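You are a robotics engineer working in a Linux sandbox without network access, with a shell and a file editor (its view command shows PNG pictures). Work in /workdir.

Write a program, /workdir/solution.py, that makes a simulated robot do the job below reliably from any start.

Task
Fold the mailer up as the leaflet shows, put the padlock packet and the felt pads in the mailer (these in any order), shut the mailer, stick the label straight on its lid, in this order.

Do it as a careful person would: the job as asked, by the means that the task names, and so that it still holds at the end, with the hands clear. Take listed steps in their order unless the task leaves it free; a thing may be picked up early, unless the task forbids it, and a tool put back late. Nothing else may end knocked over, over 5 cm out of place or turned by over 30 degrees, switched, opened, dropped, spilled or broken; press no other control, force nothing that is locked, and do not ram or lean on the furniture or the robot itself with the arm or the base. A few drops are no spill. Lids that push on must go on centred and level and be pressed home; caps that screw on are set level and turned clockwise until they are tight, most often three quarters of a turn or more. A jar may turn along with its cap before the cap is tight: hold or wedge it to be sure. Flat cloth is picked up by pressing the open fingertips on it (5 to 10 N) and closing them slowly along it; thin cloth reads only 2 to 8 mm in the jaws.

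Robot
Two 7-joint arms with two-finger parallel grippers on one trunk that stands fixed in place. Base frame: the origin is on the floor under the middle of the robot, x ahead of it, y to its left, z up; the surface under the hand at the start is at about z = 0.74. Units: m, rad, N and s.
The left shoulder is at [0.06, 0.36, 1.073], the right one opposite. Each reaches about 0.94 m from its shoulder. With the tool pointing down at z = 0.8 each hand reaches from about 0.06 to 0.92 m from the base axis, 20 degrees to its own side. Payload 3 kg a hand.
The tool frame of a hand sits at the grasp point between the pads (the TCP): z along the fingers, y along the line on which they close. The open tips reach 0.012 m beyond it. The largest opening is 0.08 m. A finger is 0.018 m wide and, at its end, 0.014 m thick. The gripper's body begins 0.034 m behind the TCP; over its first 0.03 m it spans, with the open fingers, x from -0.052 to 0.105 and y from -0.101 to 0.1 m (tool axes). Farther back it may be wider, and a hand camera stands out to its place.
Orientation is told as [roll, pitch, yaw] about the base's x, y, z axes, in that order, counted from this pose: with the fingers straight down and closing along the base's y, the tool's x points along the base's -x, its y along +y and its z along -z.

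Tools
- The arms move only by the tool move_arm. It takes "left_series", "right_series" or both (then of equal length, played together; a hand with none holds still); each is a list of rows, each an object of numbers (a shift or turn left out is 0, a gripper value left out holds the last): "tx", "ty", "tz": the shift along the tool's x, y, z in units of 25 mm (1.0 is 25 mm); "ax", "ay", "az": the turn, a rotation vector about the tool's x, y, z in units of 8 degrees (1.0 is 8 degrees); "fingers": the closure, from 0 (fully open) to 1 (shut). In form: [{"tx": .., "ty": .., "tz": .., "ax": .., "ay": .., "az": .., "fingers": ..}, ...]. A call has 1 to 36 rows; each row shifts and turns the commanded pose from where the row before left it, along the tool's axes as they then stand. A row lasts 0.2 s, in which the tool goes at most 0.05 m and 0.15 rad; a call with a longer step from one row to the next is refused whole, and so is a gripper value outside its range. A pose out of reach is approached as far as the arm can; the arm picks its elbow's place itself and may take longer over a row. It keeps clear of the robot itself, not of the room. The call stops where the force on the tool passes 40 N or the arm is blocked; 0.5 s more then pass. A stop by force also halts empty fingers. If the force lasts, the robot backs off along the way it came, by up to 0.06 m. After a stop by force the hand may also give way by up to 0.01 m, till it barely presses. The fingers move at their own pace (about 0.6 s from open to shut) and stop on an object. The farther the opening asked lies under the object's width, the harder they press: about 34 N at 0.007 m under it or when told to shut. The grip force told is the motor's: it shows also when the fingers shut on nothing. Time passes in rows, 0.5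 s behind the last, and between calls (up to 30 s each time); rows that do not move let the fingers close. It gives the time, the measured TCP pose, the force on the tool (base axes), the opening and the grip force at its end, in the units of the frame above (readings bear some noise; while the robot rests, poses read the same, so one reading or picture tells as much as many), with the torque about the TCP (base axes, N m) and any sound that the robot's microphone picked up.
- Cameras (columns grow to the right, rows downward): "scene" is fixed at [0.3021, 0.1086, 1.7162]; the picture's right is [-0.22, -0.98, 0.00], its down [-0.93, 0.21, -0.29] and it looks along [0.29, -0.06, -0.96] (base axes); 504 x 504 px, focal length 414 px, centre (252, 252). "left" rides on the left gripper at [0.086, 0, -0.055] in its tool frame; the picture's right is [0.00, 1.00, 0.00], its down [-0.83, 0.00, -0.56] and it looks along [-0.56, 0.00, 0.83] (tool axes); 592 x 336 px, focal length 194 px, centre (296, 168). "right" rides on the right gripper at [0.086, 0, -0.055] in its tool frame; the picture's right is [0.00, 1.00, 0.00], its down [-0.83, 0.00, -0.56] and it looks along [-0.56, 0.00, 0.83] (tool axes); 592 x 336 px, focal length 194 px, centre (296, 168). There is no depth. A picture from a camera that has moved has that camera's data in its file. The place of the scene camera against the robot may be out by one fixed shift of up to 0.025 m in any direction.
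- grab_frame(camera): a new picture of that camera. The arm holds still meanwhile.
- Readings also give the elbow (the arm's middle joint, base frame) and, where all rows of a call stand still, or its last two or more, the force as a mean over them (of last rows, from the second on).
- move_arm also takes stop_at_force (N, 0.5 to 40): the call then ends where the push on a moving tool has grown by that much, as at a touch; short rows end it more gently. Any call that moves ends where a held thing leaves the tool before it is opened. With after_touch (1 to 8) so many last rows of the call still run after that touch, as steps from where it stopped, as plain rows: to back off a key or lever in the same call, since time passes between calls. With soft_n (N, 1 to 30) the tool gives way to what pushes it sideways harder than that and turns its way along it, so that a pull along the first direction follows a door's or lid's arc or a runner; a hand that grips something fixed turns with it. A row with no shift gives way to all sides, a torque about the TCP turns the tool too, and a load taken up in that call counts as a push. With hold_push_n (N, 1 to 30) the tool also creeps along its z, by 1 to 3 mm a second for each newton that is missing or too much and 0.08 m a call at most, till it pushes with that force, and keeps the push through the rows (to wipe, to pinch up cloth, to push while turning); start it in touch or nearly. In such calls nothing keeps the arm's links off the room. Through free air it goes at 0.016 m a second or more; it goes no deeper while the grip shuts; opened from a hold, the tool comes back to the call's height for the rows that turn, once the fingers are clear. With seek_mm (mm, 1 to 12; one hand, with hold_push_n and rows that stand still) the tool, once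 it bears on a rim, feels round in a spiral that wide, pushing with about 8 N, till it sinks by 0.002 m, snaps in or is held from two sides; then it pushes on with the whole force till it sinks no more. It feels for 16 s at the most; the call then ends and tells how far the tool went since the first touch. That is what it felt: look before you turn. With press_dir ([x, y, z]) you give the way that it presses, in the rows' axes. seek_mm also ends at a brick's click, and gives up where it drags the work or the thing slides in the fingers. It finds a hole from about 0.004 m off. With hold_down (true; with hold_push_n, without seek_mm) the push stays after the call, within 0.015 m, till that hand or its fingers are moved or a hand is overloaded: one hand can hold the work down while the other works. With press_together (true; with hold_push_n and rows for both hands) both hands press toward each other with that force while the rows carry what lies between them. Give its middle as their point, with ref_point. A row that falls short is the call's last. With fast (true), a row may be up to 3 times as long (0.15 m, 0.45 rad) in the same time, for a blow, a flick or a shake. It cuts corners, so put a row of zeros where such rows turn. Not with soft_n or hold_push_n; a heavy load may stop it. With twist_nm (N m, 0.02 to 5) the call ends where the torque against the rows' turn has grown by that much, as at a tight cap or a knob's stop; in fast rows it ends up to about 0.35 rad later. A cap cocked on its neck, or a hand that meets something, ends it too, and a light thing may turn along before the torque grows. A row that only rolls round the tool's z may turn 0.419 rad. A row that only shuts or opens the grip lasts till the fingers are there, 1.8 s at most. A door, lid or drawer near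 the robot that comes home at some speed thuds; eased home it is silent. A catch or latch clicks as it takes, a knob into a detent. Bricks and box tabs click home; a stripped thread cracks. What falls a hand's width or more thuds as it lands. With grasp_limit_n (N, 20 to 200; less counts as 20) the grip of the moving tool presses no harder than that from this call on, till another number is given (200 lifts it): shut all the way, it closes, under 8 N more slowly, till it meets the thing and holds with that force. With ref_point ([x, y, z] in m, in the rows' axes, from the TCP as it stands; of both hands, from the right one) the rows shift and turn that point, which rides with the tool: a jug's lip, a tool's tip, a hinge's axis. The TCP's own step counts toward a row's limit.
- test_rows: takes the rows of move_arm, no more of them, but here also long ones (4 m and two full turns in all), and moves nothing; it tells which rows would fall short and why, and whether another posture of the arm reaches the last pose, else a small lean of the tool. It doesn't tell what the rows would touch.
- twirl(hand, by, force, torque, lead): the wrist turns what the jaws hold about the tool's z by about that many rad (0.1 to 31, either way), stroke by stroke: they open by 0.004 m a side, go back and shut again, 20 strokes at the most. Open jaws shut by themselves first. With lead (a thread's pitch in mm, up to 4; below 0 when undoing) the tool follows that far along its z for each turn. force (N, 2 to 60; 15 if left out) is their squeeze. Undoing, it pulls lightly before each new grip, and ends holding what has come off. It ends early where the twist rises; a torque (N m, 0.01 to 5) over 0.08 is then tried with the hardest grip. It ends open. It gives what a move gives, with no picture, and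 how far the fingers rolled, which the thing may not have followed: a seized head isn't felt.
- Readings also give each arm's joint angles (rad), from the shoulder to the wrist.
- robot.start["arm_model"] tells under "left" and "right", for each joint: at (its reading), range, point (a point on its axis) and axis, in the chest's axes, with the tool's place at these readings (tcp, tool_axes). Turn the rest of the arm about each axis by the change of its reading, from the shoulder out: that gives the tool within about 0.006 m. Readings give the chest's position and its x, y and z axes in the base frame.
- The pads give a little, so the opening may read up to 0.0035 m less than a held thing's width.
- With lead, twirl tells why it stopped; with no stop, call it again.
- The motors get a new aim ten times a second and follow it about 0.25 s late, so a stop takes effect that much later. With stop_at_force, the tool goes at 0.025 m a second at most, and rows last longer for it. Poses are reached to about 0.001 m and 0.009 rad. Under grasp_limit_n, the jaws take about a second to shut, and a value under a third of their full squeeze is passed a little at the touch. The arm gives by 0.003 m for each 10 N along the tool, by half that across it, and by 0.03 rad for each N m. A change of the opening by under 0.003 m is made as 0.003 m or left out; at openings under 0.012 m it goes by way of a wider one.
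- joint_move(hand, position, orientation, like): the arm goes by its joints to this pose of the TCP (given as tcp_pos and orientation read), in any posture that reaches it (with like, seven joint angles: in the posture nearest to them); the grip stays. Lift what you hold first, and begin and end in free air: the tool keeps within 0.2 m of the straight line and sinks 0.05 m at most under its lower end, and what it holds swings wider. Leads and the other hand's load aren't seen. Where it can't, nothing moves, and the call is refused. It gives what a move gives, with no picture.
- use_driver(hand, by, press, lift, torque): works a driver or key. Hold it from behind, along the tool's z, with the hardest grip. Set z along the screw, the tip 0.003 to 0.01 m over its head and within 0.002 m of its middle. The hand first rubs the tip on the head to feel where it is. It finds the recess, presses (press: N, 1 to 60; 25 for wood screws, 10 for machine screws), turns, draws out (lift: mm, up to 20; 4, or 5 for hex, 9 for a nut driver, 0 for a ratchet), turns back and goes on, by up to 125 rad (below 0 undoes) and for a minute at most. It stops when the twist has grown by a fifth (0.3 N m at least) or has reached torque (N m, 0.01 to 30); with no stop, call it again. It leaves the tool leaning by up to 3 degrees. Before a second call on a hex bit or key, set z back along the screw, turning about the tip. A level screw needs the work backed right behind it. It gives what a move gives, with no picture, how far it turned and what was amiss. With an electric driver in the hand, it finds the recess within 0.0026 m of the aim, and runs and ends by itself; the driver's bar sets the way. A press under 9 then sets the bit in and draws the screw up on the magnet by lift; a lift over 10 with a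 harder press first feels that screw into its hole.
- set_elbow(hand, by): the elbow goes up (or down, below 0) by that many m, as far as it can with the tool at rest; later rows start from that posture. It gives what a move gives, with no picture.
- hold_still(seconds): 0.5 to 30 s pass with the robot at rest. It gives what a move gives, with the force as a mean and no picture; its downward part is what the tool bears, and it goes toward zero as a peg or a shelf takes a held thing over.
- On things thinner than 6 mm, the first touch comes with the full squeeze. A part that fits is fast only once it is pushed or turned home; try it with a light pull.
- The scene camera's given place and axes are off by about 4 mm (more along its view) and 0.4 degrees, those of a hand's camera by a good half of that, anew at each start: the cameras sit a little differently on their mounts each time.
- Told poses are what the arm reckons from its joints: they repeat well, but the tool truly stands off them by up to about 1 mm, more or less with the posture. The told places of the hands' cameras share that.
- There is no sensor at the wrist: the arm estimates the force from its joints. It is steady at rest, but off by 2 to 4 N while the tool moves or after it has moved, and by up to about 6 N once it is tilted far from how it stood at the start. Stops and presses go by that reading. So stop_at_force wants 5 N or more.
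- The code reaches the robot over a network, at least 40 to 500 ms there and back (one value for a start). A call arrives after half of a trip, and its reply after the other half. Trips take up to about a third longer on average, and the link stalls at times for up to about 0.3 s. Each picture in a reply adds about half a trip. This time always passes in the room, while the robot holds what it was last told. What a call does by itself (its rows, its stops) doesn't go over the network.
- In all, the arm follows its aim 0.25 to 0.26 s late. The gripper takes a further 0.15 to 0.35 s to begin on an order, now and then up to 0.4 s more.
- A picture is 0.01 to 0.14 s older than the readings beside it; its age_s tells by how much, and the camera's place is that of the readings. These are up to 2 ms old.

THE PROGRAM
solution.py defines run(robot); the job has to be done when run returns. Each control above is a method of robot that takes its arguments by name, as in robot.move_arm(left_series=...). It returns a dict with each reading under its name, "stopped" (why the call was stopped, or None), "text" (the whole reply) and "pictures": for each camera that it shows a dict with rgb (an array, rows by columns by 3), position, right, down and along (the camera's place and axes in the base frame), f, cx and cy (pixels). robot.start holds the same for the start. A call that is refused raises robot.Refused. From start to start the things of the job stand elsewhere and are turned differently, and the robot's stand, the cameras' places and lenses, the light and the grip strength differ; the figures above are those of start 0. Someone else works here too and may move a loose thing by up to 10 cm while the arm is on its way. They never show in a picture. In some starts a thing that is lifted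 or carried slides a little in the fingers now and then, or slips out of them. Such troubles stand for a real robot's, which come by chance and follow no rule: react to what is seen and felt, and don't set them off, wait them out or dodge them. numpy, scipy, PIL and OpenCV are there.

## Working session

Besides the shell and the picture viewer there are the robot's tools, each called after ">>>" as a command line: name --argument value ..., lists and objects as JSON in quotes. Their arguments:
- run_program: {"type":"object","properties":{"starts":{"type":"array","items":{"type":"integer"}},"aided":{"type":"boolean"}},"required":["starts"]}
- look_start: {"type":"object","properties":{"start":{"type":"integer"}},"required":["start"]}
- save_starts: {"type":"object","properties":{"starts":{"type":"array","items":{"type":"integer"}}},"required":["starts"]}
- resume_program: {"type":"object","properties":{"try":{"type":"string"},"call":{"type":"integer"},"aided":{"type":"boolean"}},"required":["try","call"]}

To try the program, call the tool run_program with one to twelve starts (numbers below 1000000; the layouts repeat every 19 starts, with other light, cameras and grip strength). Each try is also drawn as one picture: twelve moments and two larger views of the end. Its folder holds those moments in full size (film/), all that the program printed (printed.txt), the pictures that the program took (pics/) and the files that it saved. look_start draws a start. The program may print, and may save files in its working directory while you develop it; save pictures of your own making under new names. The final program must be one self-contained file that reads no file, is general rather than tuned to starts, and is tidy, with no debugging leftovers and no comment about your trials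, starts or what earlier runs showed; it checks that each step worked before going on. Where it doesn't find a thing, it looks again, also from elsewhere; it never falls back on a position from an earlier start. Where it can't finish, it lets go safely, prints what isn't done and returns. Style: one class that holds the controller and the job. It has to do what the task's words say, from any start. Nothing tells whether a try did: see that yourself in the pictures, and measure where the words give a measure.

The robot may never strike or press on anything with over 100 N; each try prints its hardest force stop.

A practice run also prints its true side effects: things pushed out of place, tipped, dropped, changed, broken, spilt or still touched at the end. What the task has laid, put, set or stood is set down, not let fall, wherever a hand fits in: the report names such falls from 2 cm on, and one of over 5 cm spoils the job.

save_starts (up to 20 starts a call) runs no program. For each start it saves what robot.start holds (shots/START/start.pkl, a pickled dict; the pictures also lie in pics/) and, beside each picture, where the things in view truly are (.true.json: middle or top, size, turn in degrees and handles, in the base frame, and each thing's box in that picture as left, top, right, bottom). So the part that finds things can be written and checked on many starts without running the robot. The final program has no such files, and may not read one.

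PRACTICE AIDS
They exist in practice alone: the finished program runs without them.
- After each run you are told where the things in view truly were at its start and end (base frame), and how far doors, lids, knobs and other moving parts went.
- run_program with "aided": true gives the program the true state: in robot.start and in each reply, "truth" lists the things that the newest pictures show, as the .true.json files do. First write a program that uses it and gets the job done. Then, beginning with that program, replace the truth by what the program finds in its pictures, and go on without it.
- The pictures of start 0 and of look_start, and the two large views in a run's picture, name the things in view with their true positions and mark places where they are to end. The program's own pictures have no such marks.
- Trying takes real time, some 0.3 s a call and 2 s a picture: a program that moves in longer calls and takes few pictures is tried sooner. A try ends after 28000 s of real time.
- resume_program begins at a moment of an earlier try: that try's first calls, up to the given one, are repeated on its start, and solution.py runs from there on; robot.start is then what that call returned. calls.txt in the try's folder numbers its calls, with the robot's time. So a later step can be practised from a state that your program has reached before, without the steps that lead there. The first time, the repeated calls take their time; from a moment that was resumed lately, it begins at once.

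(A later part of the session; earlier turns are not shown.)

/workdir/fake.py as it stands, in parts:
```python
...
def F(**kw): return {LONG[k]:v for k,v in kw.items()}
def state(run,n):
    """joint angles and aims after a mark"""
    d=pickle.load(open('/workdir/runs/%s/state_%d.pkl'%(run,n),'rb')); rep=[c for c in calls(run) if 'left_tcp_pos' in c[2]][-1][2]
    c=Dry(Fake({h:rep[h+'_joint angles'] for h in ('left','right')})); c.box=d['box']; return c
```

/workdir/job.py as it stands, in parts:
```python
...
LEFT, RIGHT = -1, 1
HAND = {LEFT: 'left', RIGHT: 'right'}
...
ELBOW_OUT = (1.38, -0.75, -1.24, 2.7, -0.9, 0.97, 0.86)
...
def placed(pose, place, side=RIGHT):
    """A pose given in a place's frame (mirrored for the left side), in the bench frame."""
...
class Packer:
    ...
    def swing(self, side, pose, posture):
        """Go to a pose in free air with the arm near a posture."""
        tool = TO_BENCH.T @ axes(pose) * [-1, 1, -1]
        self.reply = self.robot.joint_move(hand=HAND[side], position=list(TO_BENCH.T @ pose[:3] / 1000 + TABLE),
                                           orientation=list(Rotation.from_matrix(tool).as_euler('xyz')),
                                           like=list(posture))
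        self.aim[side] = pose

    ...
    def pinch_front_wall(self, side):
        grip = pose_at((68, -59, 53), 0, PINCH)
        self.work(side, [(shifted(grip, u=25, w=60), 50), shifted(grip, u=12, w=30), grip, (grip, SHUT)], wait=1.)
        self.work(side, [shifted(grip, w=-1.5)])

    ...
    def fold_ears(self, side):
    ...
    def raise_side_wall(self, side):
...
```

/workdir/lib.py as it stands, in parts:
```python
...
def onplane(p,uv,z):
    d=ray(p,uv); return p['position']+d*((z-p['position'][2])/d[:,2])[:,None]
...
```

```bash
cd /workdir; sed -i 's/pose_at((68, -59, 53), 0, PINCH)/pose_at((64, -59, 53), 0, PINCH)/' job.py; cat > t3.py <<'E'
from fake import *
for lid in (-25,-35,-45):
    print('LID',lid)
    c=state('033_start14',105)
    c.box=np.array([60,470,0.])
    for s in HAND: c.swing(s,placed(np.array([280,430,200,-90,0,0.]),(0,0,0),s),ELBOW_OUT)
    c.folds=F(FW=90,BW=91,LID=lid,TF=-lid,rOW=90,rWT=85,rIW=95,rFE=90,rBE=90,lFE=-33,lBE=-7); c.skip=('lFE','lBE','FW','rIW','rWT','rFE','rOW')
    c.pinch_front_wall(RIGHT)
    c.fold_ears(LEFT)
    c.skip+=('lOW','lIW','lWT')
    c.raise_side_wall(LEFT)
E
python3 t3.py | cut -c1-200 | grep -E "LID|:"; python3 - <<'E'
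# leaflet geometry from the scene pictures and hand pictures
import json,glob
for s in (0,3,8):
    for cam in ('scene','left','right'):
        t=json.load(open(f'/workdir/shots/{s}/pics/000_{cam}.true.json')); t=t.get('things',t) if isinstance(t,dict) else t
        print(s,cam,[x['name'] for x in t if not x['name'].startswith('mailer')])
E
```

```text
LID -25
   290 L 0.34 q4 R 0.48 q4 arms 167 block/block l:block/lWG 0 l:body/lWG 4
   291 L 0.14 q1 R 0.48 q4 arms 6 body/block l:body/lWG 5
   294 L 0.39 q1 R 0.48 q4 arms 75 body/block l:body/LID 0 l:body/lWG 0
   295 L 0.22 q1 R 0.48 q4 arms 58 body/block l:block/lWG 0 l:body/LID 6 l:body/lWG 6 l:block/LID 5 l:f-/BW 4
   296 L 0.26 q1 R 0.48 q4 arms 61 body/block l:block/lWG 0
   326 L 0.30 q1 R 0.48 q4 arms 48 block/block l:body/LID 0 l:body/lWG 0
   327 L 0.32 q1 R 0.48 q4 arms 54 block/block l:body/LID 1 l:body/lWG 1
LID -35
   290 L 0.34 q4 R 0.48 q4 arms 167 block/block l:body/lWG 2 l:block/lWG 2
   294 L 0.39 q1 R 0.48 q4 arms 75 body/block l:body/LID 1 l:body/lWG 1
   295 L 0.22 q1 R 0.48 q4 arms 58 body/block l:block/lWG 0 l:block/LID 5 l:f-/BW 4
   296 L 0.26 q1 R 0.48 q4 arms 61 body/block l:block/lWG 4
   326 L 0.30 q1 R 0.48 q4 arms 48 block/block l:body/LID 2 l:body/lWG 2
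LID -45
   290 L 0.34 q4 R 0.48 q4 arms 167 block/block l:body/lWG 0
   291 L 0.14 q1 R 0.48 q4 arms 6 body/block l:body/lWG 5
   294 L 0.39 q1 R 0.48 q4 arms 75 body/block l:body/LID 4 l:body/lWG 4
   295 L 0.22 q1 R 0.48 q4 arms 58 body/block l:block/LID 5 l:block/lWG 0 l:f-/BW 4
0 scene ['padlock packet', 'felt pads', 'address label', 'label feeder', 'order board']
0 left ['padlock packet', 'felt pads', 'address label', 'label feeder', 'order board']
0 right ['padlock packet', 'felt pads', 'address label', 'label feeder', 'order board']
3 scene ['padlock packet', 'felt pads', 'address label', 'label feeder', 'order board']
3 left ['padlock packet', 'felt pads', 'address label', 'label feeder', 'order board']
3 right ['padlock packet', 'felt pads', 'address label', 'label feeder', 'order board']
8 scene ['padlock packet', 'felt pads', 'address label', 'label feeder', 'order board']
8 left ['padlock packet', 'felt pads', 'address label', 'label feeder', 'order board']
8 right ['padlock packet', 'felt pads', 'address label', 'label feeder', 'order board']
```

View /workdir/runs/033_start14/film.png

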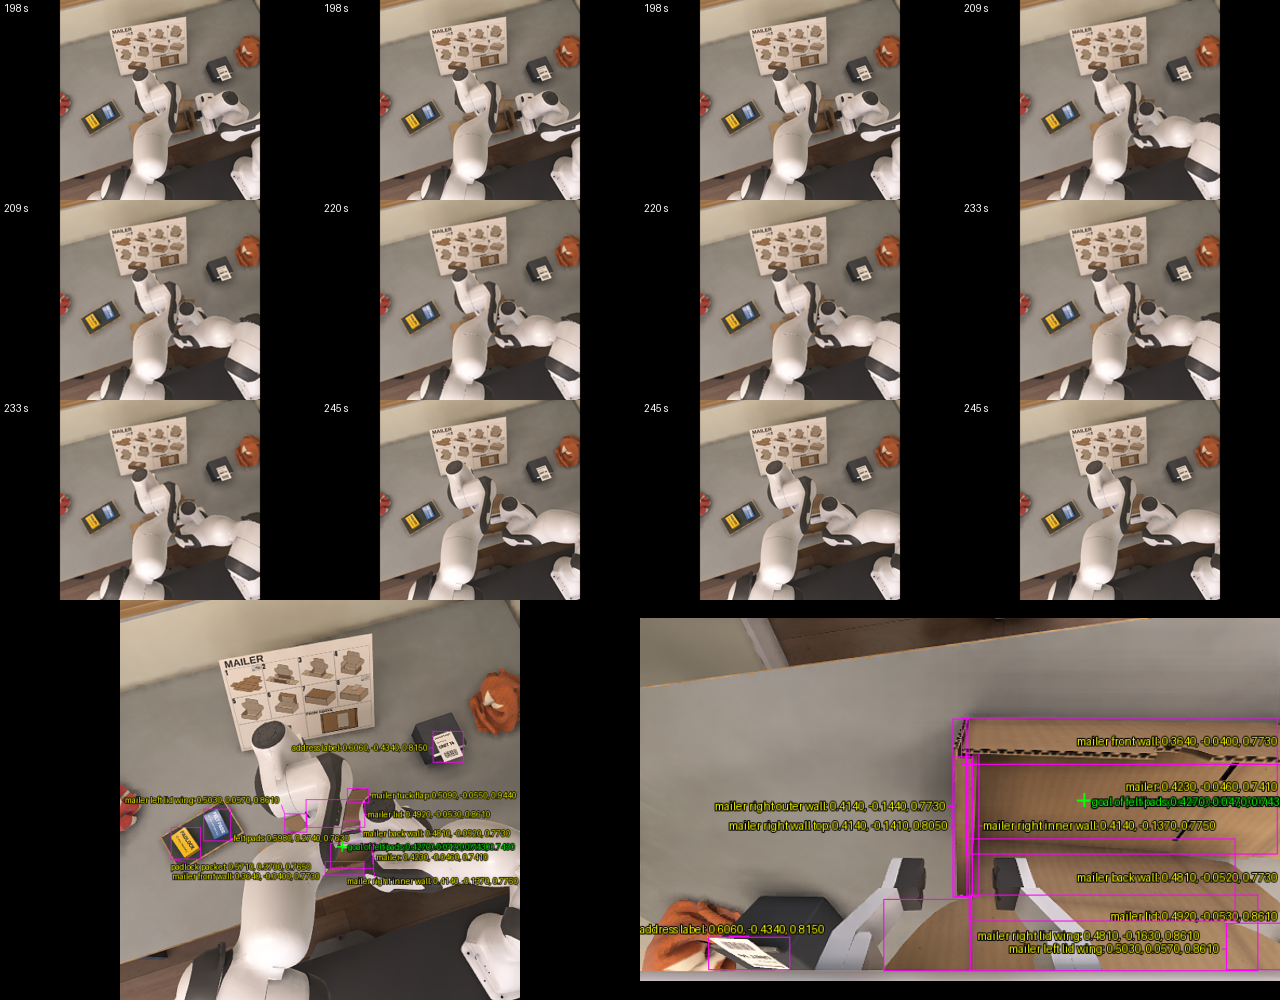

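```bash
cd /workdir; python3 - <<'E'
from lib import *
p=pickle.load(open('shots/14/start.pkl','rb'))['pictures']['scene']
B=onplane(p,[(151,189),(321.3,160)],0.74); print(B,np.linalg.norm(B[0]-B[1]))
for z in (0.74,0.78,0.82,0.86,0.9,0.94):
    T=onplane(p,[(124.7,71.8),(317.5,42.8)],z); print(z,T.round(3).tolist(),np.linalg.norm(T[0]-T[1]).round(3),np.linalg.norm(T-B,axis=1).round(3))
E
```

```text
[[ 0.82091444  0.16681053  0.74      ]
 [ 0.76654758 -0.25827153  0.74      ]] 0.42854464360466993
0.74 [[1.168, 0.146, 0.74], [1.097, -0.368, 0.74]] 0.518 [0.348 0.348]
0.78 [[1.138, 0.145, 0.78], [1.07, -0.353, 0.78]] 0.503 [0.321 0.32 ]
0.82 [[1.109, 0.144, 0.82], [1.042, -0.339, 0.82]] 0.488 [0.3   0.298]
0.86 [[1.079, 0.144, 0.86], [1.015, -0.325, 0.86]] 0.473 [0.286 0.284]
0.9 [[1.05, 0.143, 0.9], [0.987, -0.311, 0.9]] 0.458 [0.28  0.278]
0.94 [[1.02, 0.142, 0.94], [0.96, -0.296, 0.94]] 0.443 [0.283 0.281]
```

```bash
cd /workdir; cat runs/020_start14/solution.py; cut -c1-170 runs/020_start14/log.txt | head -60; cat runs/023_start8/solution.py | head -30
```

```text
import sys; sys.path.insert(0,'/workdir')
from dev import *
def run(robot):
    c=Dev(robot,edge=306); c.box=c.true_place()
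    c.move({LEFT:[np.array([-300,400,280,-90,0,0.])],RIGHT:[np.array([300,400,280,90,0,0.])]}); c.snap()
    target=np.array([60,c.edge+121.7-25,0])
    c.quiet=True
    c.press(RIGHT,(0,20),90,28,force=10)
    c.drag(RIGHT,c.box+(target-c.box)*1.17); c.lift(RIGHT,25); c.box=c.true_place(); c.quiet=False
    c.press(RIGHT,(30,15),90,28,force=14,hover=6)
    c.mark('held')
    c.bend_front_crease(); c.lift(RIGHT,25); c.box=c.true_place()
    c.press(RIGHT,(45,95),90,28,force=14,hover=6)
    c.bend_back_crease(); c.snap()
    c.tip_onto_base(); c.snap(); c.box=c.true_place()
    c.press(LEFT,(30,-40),-90,26,force=15,hover=12)
    c.mark('front held')
    c.fold_back_wall(); c.snap(); c.box=c.true_place()
    c.mark('back wall')
    c.fold_front_wall(); c.snap()
    c.mark('front wall')
  5.2 5 L[-328 -90 280] R[271 -81 280]
         box[0 0 1|0] t0
 16.4 185 R[30 12 22]
 17.9 186 R[30 13 18] e[0 0 5|0] F[5 -6 16] {f+/base 0, f-/base 0}
== held: call 8, t=18
 28.4 213 L[-30 -83 57] F[-2 -4 -0] {f+/FW 0, f-/FW 0}
        FW=75 box[-0 4 1|0] t0
 30.3 215 L[-31 -128 33]
        FW=40 box[-0 4 1|0] t0
 31.2 191 R[30 12 25]
 32.8 185 R[45 93 22]
        FW=40 box[0 0 1|0] t0
 34.3 186 R[45 93 18] e[0 1 5|0] F[4 -6 14] {f+/BW 0, f+/rBE 0, f-/BW 0}
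        FW=40 box[0 0 2|0] t0
 37.0 223 L[-40 -61 107] F[-2 -4 2]
        BW=28 FW=61 box[-1 8 30|-1] t28
 39.3 224 L[-40 36 152] ARMS 42 fore/body | left hand out of reach, approached as far as the arm can: row 8 (row 8: the arm would meet the other arm; short by 0.013 m and
        BW=70 FW=62 box[-1 40 57|-1] t70
 41.4 225 L[-41 -95 107]
        BW=29 FW=40 box[-1 9 30|-1] t29
   () BW=28 FW=40 box[-1 9 30|-1] t29
 44.9 230 R[250 151 259]
        BW=28 FW=40 box[-1 8 30|-1] t29
 47.8 231 L[-30 26 94]
 52.4 232 L[-31 -20 30]
        BW=27 FW=40 box[-1 1 8|-1] t6
   () BW=27 FW=40 box[-1 -0 2|-1] t1
 55.5 185 L[-30 -37 22]
        BW=27 FW=40 box[0 0 1|0] t0
 57.1 186 L[-30 -37 18] e[-0 1 5|0] F[-5 -0 18] {f+/base 0, f-/base 0}
== front held: call 24, t=57
 60.8 239 R[45 279 89]
 65.9 240 R[45 26 68] F[-0 5 1] {f+/LID 0, f-/LID 0} ARMS 45 block/body
        BW=130 FW=39 LID=-7 box[1 0 1|0] t0
 73.6 242 R[45 15 52] e[0 8 6|0] F[4 17 12] {f+/LID 0, f-/LID 0} ARMS 27 block/body
        lBE=-24 rBE=-24 BW=145 FW=39 LID=-34 box[1 -3 1|-1] t0
 76.2 243 R[45 145 114]
        lBE=-10 rBE=-10 BW=80 FW=39 LID=-14 box[2 -5 1|-2] t0
== back wall: call 29, t=76
 77.6 247 R[51 151 116] L[-28 -35 18] {f+/base 0, f-/base 0} STOP stopped in row 2 (left hand): the force on the tool passed its limit at 40 N (the readings are from afte
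        lBE=-10 rBE=-10 BW=79 FW=39 LID=-14 box[-0 2 1|0] t0
 91.8 251 R[137 24 13] e[-3 2 3|1] F[-4 4 10] {body/BW 0, body/LID 0, block/rBE 0, block/rWG 0, f+/table 0, f-/table 0} ARMS 23 body/body
        lBE=-10 rBE=-8 BW=110 FW=34 LID=-18 box[13 -31 2|-19] t0
 94.8 255 L[8 -74 58] e[-2 1 0|0] ARMS 38 body/l6
        lBE=-10 rWG=2 BW=110 FW=30 LID=-19 box[18 -57 2|-6] t0
 96.3 256 L[7 -40 46] e[-2 2 -1|0] F[-4 -2 2] {cam/FW 0} ARMS 23 block/body
        lBE=-10 rWG=2 BW=109 FW=30 LID=-19 box[18 -57 2|-6] t0
104.3 257 L[7 -27 30] e[-3 1 0|0] F[-2 -3 3] {body/LID 2, body/rWG 2, block/LID 0, cam/FW 0} ARMS 17 block/body
        lBE=-10 rWG=2 rBE=-6 BW=109 FW=22 LID=-20 box[15 -48 1|-11] t0
107.0 258 L[7 -106 93] e[-3 2 -1|0] ARMS 39 body/l6
        ~lBE=-10 rBE=-6 BW=109 FW=30 LID=-18 box[15 -48 2|-11] t0
== front wall: call 37, t=107
import sys; sys.path.insert(0,'/workdir')
from dev import *
def run(robot):
    c=Dev(robot); c.box=np.array([0,330,0.]); c.quiet=True
    P=lambda *a: np.array(a,float)
    c.park(LEFT,RIGHT)
    for a,b in ((P(68,-59,153,0,0,0),P(250,-20,150,0,0,0)),(P(68,-59,153,0,10,0),P(250,-20,150,0,30,0)),(P(68,-59,153,0,10,0),P(140,40,150,0,30,0)),(P(68,-59,153,0,10,0),P(110,20,150,-60,10,0)),(P(68,-59,153,0,10,0),P(170,-80,150,-90,0,0)),(P(68,-59,153,0,22,0),P(170,-80,150,-90,0,0)),(P(300,70,280,-90,0,0),P(300,70,280,-90,0,0))):
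        c.move({LEFT:c.on_box(LEFT,[a]),RIGHT:c.on_box(RIGHT,[b])})
        c.log(np.round(c.reply['left_joint angles'],2),np.round(c.reply['right_joint angles'],2))
    for by in (-0.1,):
        r=c.robot.set_elbow(hand='right',by=by); c.reply=r; c.log(r['text'][:200],np.round(c.reply['right_joint angles'],2))
    for b in (P(250,-20,150,0,0,0),P(250,-20,150,0,30,0),P(140,40,150,0,30,0),P(300,70,280,-90,0,0)):
        c.move({RIGHT:c.on_box(RIGHT,[b])})
        c.log(np.round(c.reply['right_joint angles'],2))
```

```bash
cd /workdir; for r in 002 003 004 005 006 007; do echo "#### $r"; cat runs/${r}_start14/solution.py | cut -c1-170 | head -24; grep -h ANG runs/${r}_start14/log.txt | cut -c1-110 | head -12; done 2>/dev/null | head -190
```

```text
#### 002
import sys,time; sys.path.insert(0,'/workdir')
from lib import *
def run(robot):
    c=Ctl(robot)
    print(type(robot.start['truth']), robot.start['truth'])
    print([a for a in dir(robot) if not a.startswith('_')])
    t=time.time()
    rep=c.go(left=[([0.55,0.25,1.0],DOWN)],right=[([0.7,-0.1,1.0],Ry(-20)@DOWN)])
    print(time.time()-t, rep['text'], rep.keys(), rep['pictures'].keys())
    t=time.time()
    c.snap('right','leaf1')
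    print(time.time()-t, c.last['text'],c.last.keys())
    rep=c.go(right=[([0.8,-0.05,0.93],Ry(-20)@DOWN)])
    c.snap('right','leaf2')
    rep=c.go(right=[([0.6,-0.2,0.95],DOWN)])
    rep=c.go(right=[([0.63,-0.26,0.87],DOWN)],left=[([0.55,0.05,0.92],DOWN)])
    c.snap('right','feeder'); c.snap('left','blank')
    print(c.last['text'], c.cmd)
#### 003
import sys,time; sys.path.insert(0,'/workdir')
from lib import *
def run(robot):
    c=Ctl(robot)
    L=np.array([0.5,0.12,0.95])
    c.go(left=[(L,DOWN)],right=[([0.55,-0.25,1.0],DOWN)])
    # right hand pointing toward +y, camera on top
    R=frame([0,1,-0.15],[0,0,1])
    c.go(right=[([0.5,-0.2,1.0],Rz(90)@DOWN),([0.5,-0.15,0.92],R)])
    print(c.last['text'])
    c.snap('right','g1'); c.snap('scene','s1')
    c.go(left=[(L,Rz(-90)@DOWN)]);print(c.last['text']); c.snap('right','g2')
    c.go(right=[([0.5,-0.0,0.92],R)],left=[(L+[0,0,0.04],None)]);print(c.last['text']);c.snap('right','g3')
    c.go(right=[([0.5,0.06,0.885],R)],left=[(L+[0,0,0.0],None)]);print(c.last['text']);c.snap('right','g4')
    c.go(left=[(None,None,1)],hold=4);print(c.last['text']);c.snap('right','g5')
    c.go(right=[([0.5,-0.05,0.88],R)]);
    c.go(left=[(L,Rz(0)@DOWN,1)]);print(c.last['text']); c.snap('right','g6')
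    c.go(right=[([0.5,0.06,0.87],R)]);print(c.last['text']); c.snap('right','g7')
    c.go(right=[([0.5,-0.1,0.90],R)]);
    c.go(left=[(L+[0,0,0.15],Rz(0)@DOWN,1)]);print(c.last['text']); c.snap('right','g8')
#### 004
import sys,time; sys.path.insert(0,'/workdir')
from lib import *
def run(robot):
    c=Ctl(robot)
    L=np.array([0.5,0.12,1.0])
    log=open('log.txt','w')
    def shot(n):
        log.write(n+' '+str(c.last['left_tcp_pos'])+str(c.last['left_orientation'])+'\n'); c.snap('right',n)
    c.go(left=[(L,DOWN)],right=[([0.55,-0.25,1.0],DOWN)])
    c.go(right=[([0.5,-0.2,1.0],Rz(90)@DOWN),lookat([0.5,-0.2,1.08],[0.5,0.12,1.03],[0,0,-1])])
    shot('g1')
    c.go(left=[(L,Rz(-90)@DOWN)]); shot('g2')
    c.go(left=[(L,Rz(90)@DOWN)]); shot('g3')
    c.go(right=[lookat([0.5,-0.02,1.02],[0.5,0.12,1.02],[0,0,-1])]); shot('g4')
    c.go(left=[(None,None,1)],hold=4); shot('g5')
    c.go(right=[lookat([0.5,-0.12,1.04],[0.5,0.12,1.04],[0,0,-1])]);
    c.go(left=[(L,DOWN)]); shot('g6')
    c.go(right=[lookat([0.5,-0.3,1.04],[0.5,0.12,1.04],[0,0,-1])]);
    c.go(left=[(L+[0,0,0.1],DOWN)]); shot('g7')
    c.go(right=[([0.5,-0.2,1.0],Rz(90)@DOWN),([0.45,-0.4,0.95],DOWN),([0.45,-0.43,0.85],Ry(-20)@DOWN)]); shot('g8')
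    c.go(right=[([0.5,-0.43,0.80],Ry(-45)@DOWN)]); shot('g9')
#### 005
import sys,time; sys.path.insert(0,'/workdir')
from lib import *
def run(robot):
    c=Ctl(robot)
    c.go(left=[([0.45,0.45,1.05],DOWN)],right=[([0.55,-0.3,1.0],DOWN)])
    for k,(x,y,z) in enumerate([(0.55,-0.03,1.05),(0.43,-0.17,0.90),(0.55,-0.17,0.90),(0.69,-0.12,0.90)]):
        c.go(right=[lookat([x,y,z],[x,y,0.74],[1,0,0])]); c.snap('right','t%d'%k)
#### 006
import sys,time; sys.path.insert(0,'/workdir')
from lib import *
def run(robot):
    c=Exp(robot); c.O=np.array([0.485,-0.03,0.74]); c.M=Rz(-91.3)
    RL=Ry(-35)@D; RR=Rz(180)@D
    RR=D
    c.mv('above',left=[([-250,0,200],D,1)],right=[([40,-150,200],D,1),([40,-150,20],D,1)])
    c.mv('touch',right=[([40,-150,5],D)],step=0.001,stop_at_force=5)
    c.mv('still',right=[(None,None)],hold=4)
    c.mv('up',right=[([40,-150,20],D),([40,-100,20],D)])
    c.mv('touch',right=[([40,-100,5],D)],step=0.001,stop_at_force=5)
    c.mv('still',right=[(None,None)],hold=4)
    c.mv('press',right=[([40,-100,11],D)],step=0.001,hold=4)
    c.mv('still',right=[(None,None)],hold=4)
    c.mv('still',right=[(None,None)],hold=4)
    c.mv('up',right=[([40,-100,20],D),([60,-140,20],D)],hold=3)
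    c.mv('Lin',left=[([-70,30,100],RL),([-70,30,25],RL)],hold=3)
    c.mv('touch',left=[([-70,30,5],RL)],step=0.001,stop_at_force=12)
    c.mv('still',left=[(None,None)],hold=4)
    c.look()
    c.mv('down',right=[([60,-140,12.7],D)],hold=3)
    c.mv('edge',right=[([60,-124,12.7],D)],step=0.0007,stop_at_force=5)
    c.mv('still',right=[(None,None)],hold=4)
    v0=c.loc('right')[0][1]
   ANG  lOW=0 rFE=0 FW=-0 lBE=0 BW=0 lWT=-1 lFE=0 lIW=1 rOW=0 lWG=0 LID=0 base[-1 1 2] yaw-92 tilt0
   ANG  lOW=0 rFE=0 FW=-0 lBE=0 BW=-0 lWT=-1 lFE=0 lIW=1 rOW=0 lWG=0 rWT=-0 base[-1 1 2] yaw-92 tilt0
   ANG  lOW=0 rFE=0 FW=-0 lBE=0 BW=-0 lWT=-1 lFE=0 lIW=1 rOW=0 lWG=0 rWT=-0 base[-1 1 2] yaw-92 tilt0
   ANG  lOW=0 rFE=0 FW=-0 lBE=0 BW=0 lWT=-1 lFE=0 lIW=1 rOW=0 lWG=0 rWT=-0 base[-1 1 2] yaw-92 tilt0
   ANG  lOW=0 rFE=0 FW=-0 lBE=0 BW=0 lWT=-1 lFE=0 lIW=1 rOW=0 lWG=0 rWT=-0 base[-1 1 2] yaw-92 tilt0
   ANG  lOW=0 rFE=0 FW=-0 lBE=0 BW=0 lWT=-1 lFE=0 lIW=1 rOW=0 lWG=0 rWT=-0 base[-1 1 2] yaw-92 tilt0
   ANG  lOW=0 lBE=0 rFE=0 FW=-0 BW=0 lWT=-1 lFE=0 lIW=1 rOW=0 lWG=-0 rWT=-0 base[-1 1 2] yaw-92 tilt0
   ANG  lOW=0 lBE=0 rFE=0 FW=-0 BW=0 lWT=-1 lFE=0 lIW=1 rOW=0 lWG=-0 rWT=-0 base[-1 1 2] yaw-92 tilt0
   ANG  lOW=0 lBE=0 rFE=0 FW=-0 BW=0 lWT=-1 lFE=0 lIW=1 rOW=0 lWG=-0 rWT=-0 base[-1 1 2] yaw-92 tilt0
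#### 007
import sys,time; sys.path.insert(0,'/workdir')
from lib import *
def run(robot):
    t0=time.time()
    c=Exp(robot); c.O=np.array([0.485,-0.03,0.74]); c.M=Rz(-91.3)
    RL=Rz(-179)@D
    c.mv('above',left=[([-250,0,200],Rz(-90)@D,1),([-60,45,60],RL,1),([-60,45,20],RL)],right=[([80,-150,200],D,1),([80,-150,60],D,1),([80,-140,20],D,1)])
    c.mv('hold',left=[([-60,45,11],RL)],step=0.002,hold=3)
    c.look()
    c.mv('down',right=[([80,-135,13.2],D)],step=0.003,hold=3)
    for v in (-133,-132,-131,-130.3,-129.6):
        c.mv('edge',right=[([80,v,13.2],D)],hold=3); c.state('',['left'])
    v0=-129.6
    def arc(a): a=np.radians(a); return ([80,v0+62.7*(1-np.cos(a)),13.2+62.7*np.sin(a)],D)
    for a in (3,6,10,15,20,30,45):
        c.mv('a%d'%a,right=[arc(a)],step=0.003,hold=3); c.angles()
    c.look('right');c.look()
    c.log(time.time()-t0)
   ANG  rFE=-0 lBE=0 BW=0 lOW=0 FW=-0 lWT=-0 lWG=0 lIW=-0 LID=-0 lFE=0 rOW=0 base[0 0 1] yaw-91 tilt0
   ANG  rFE=0 lBE=0 BW=0 lOW=0 FW=0 lWT=-0 rOW=0 lWG=0 lIW=-0 LID=-0 lFE=0 base[1 1 1] yaw-91 tilt0
   ANG  rFE=0 lBE=0 BW=0 lOW=0 FW=0 lWT=-0 rOW=0 lWG=0 lIW=-0 LID=-0 lFE=0 base[1 1 1] yaw-91 tilt0
   ANG  rFE=0 lBE=0 BW=0 lOW=0 FW=0 lWT=-0 rOW=0 lWG=0 lIW=-0 LID=-0 lFE=0 base[1 1 1] yaw-91 tilt0
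   ANG  rFE=-0 lBE=0 BW=0 lOW=0 FW=0 lWT=-0 rOW=0 lWG=0 lIW=-0 LID=-0 lFE=0 base[1 1 1] yaw-91 tilt0
   ANG  rFE=-0 lBE=0 BW=0 lOW=0 FW=0 lWT=-0 rOW=0 lWG=0 lIW=-0 LID=-0 lFE=0 base[1 1 1] yaw-91 tilt0
   ANG  rFE=-0 lBE=0 BW=0 lOW=0 FW=0 lWT=-0 rOW=0 lWG=0 lIW=-0 LID=-0 lFE=0 base[1 1 1] yaw-91 tilt0
   ANG  rFE=-0 lBE=0 BW=0 lOW=0 FW=0 lWT=-0 rOW=0 lWG=0 lIW=-0 LID=-0 lFE=0 base[1 1 1] yaw-91 tilt0
   ANG  rFE=-0 lBE=0 BW=0 lOW=0 FW=0 lWT=-0 rOW=0 lWG=0 lIW=-0 LID=-0 lFE=0 base[1 1 1] yaw-91 tilt0
   ANG  rFE=-0 lBE=0 BW=0 lOW=0 FW=0 lWT=-0 rOW=0 lWG=0 lIW=-0 LID=-0 lFE=0 base[1 1 1] yaw-91 tilt0
```

```bash
cd /workdir; ls runs/031_start14/pics | grep png | head -24 | tr '\n' ' '; ls runs/031_start14/pics | wc -l; sed -n 44,52p runs/031_start14/calls.txt | cut -c1-200; cat runs/031_start14/pics/$(ls runs/031_start14/pics | grep json | head -1); du -sh runs; df -h /workdir | tail -1
```

```text
061_scene.png 063_scene.png 071_scene.png 075_scene.png 088_scene.png 097_scene.png 102_scene.png 118_scene.png 119_right.png 18
44 106.1 s move_arm
45 106.3 s grab_frame
46 107.8 s move_arm
47 109.3 s move_arm
48 113.7 s move_arm
49 117.7 s joint_move
50 121.5 s joint_move
51 121.7 s grab_frame
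52 128.0 s move_arm
{"position": [0.1551, 0.1213, 2.1101], "right": [-0.3077, -0.9515, 0.0], "down": [-0.9027, 0.2919, -0.3161], "along": [0.3007, -0.0972, -0.9487], "f": 608.9, "cx": 252.0, "cy": 252.0, "age_s": 0.041}251M	runs
/dev/vda        252G  1.7G   80G   3% /
```

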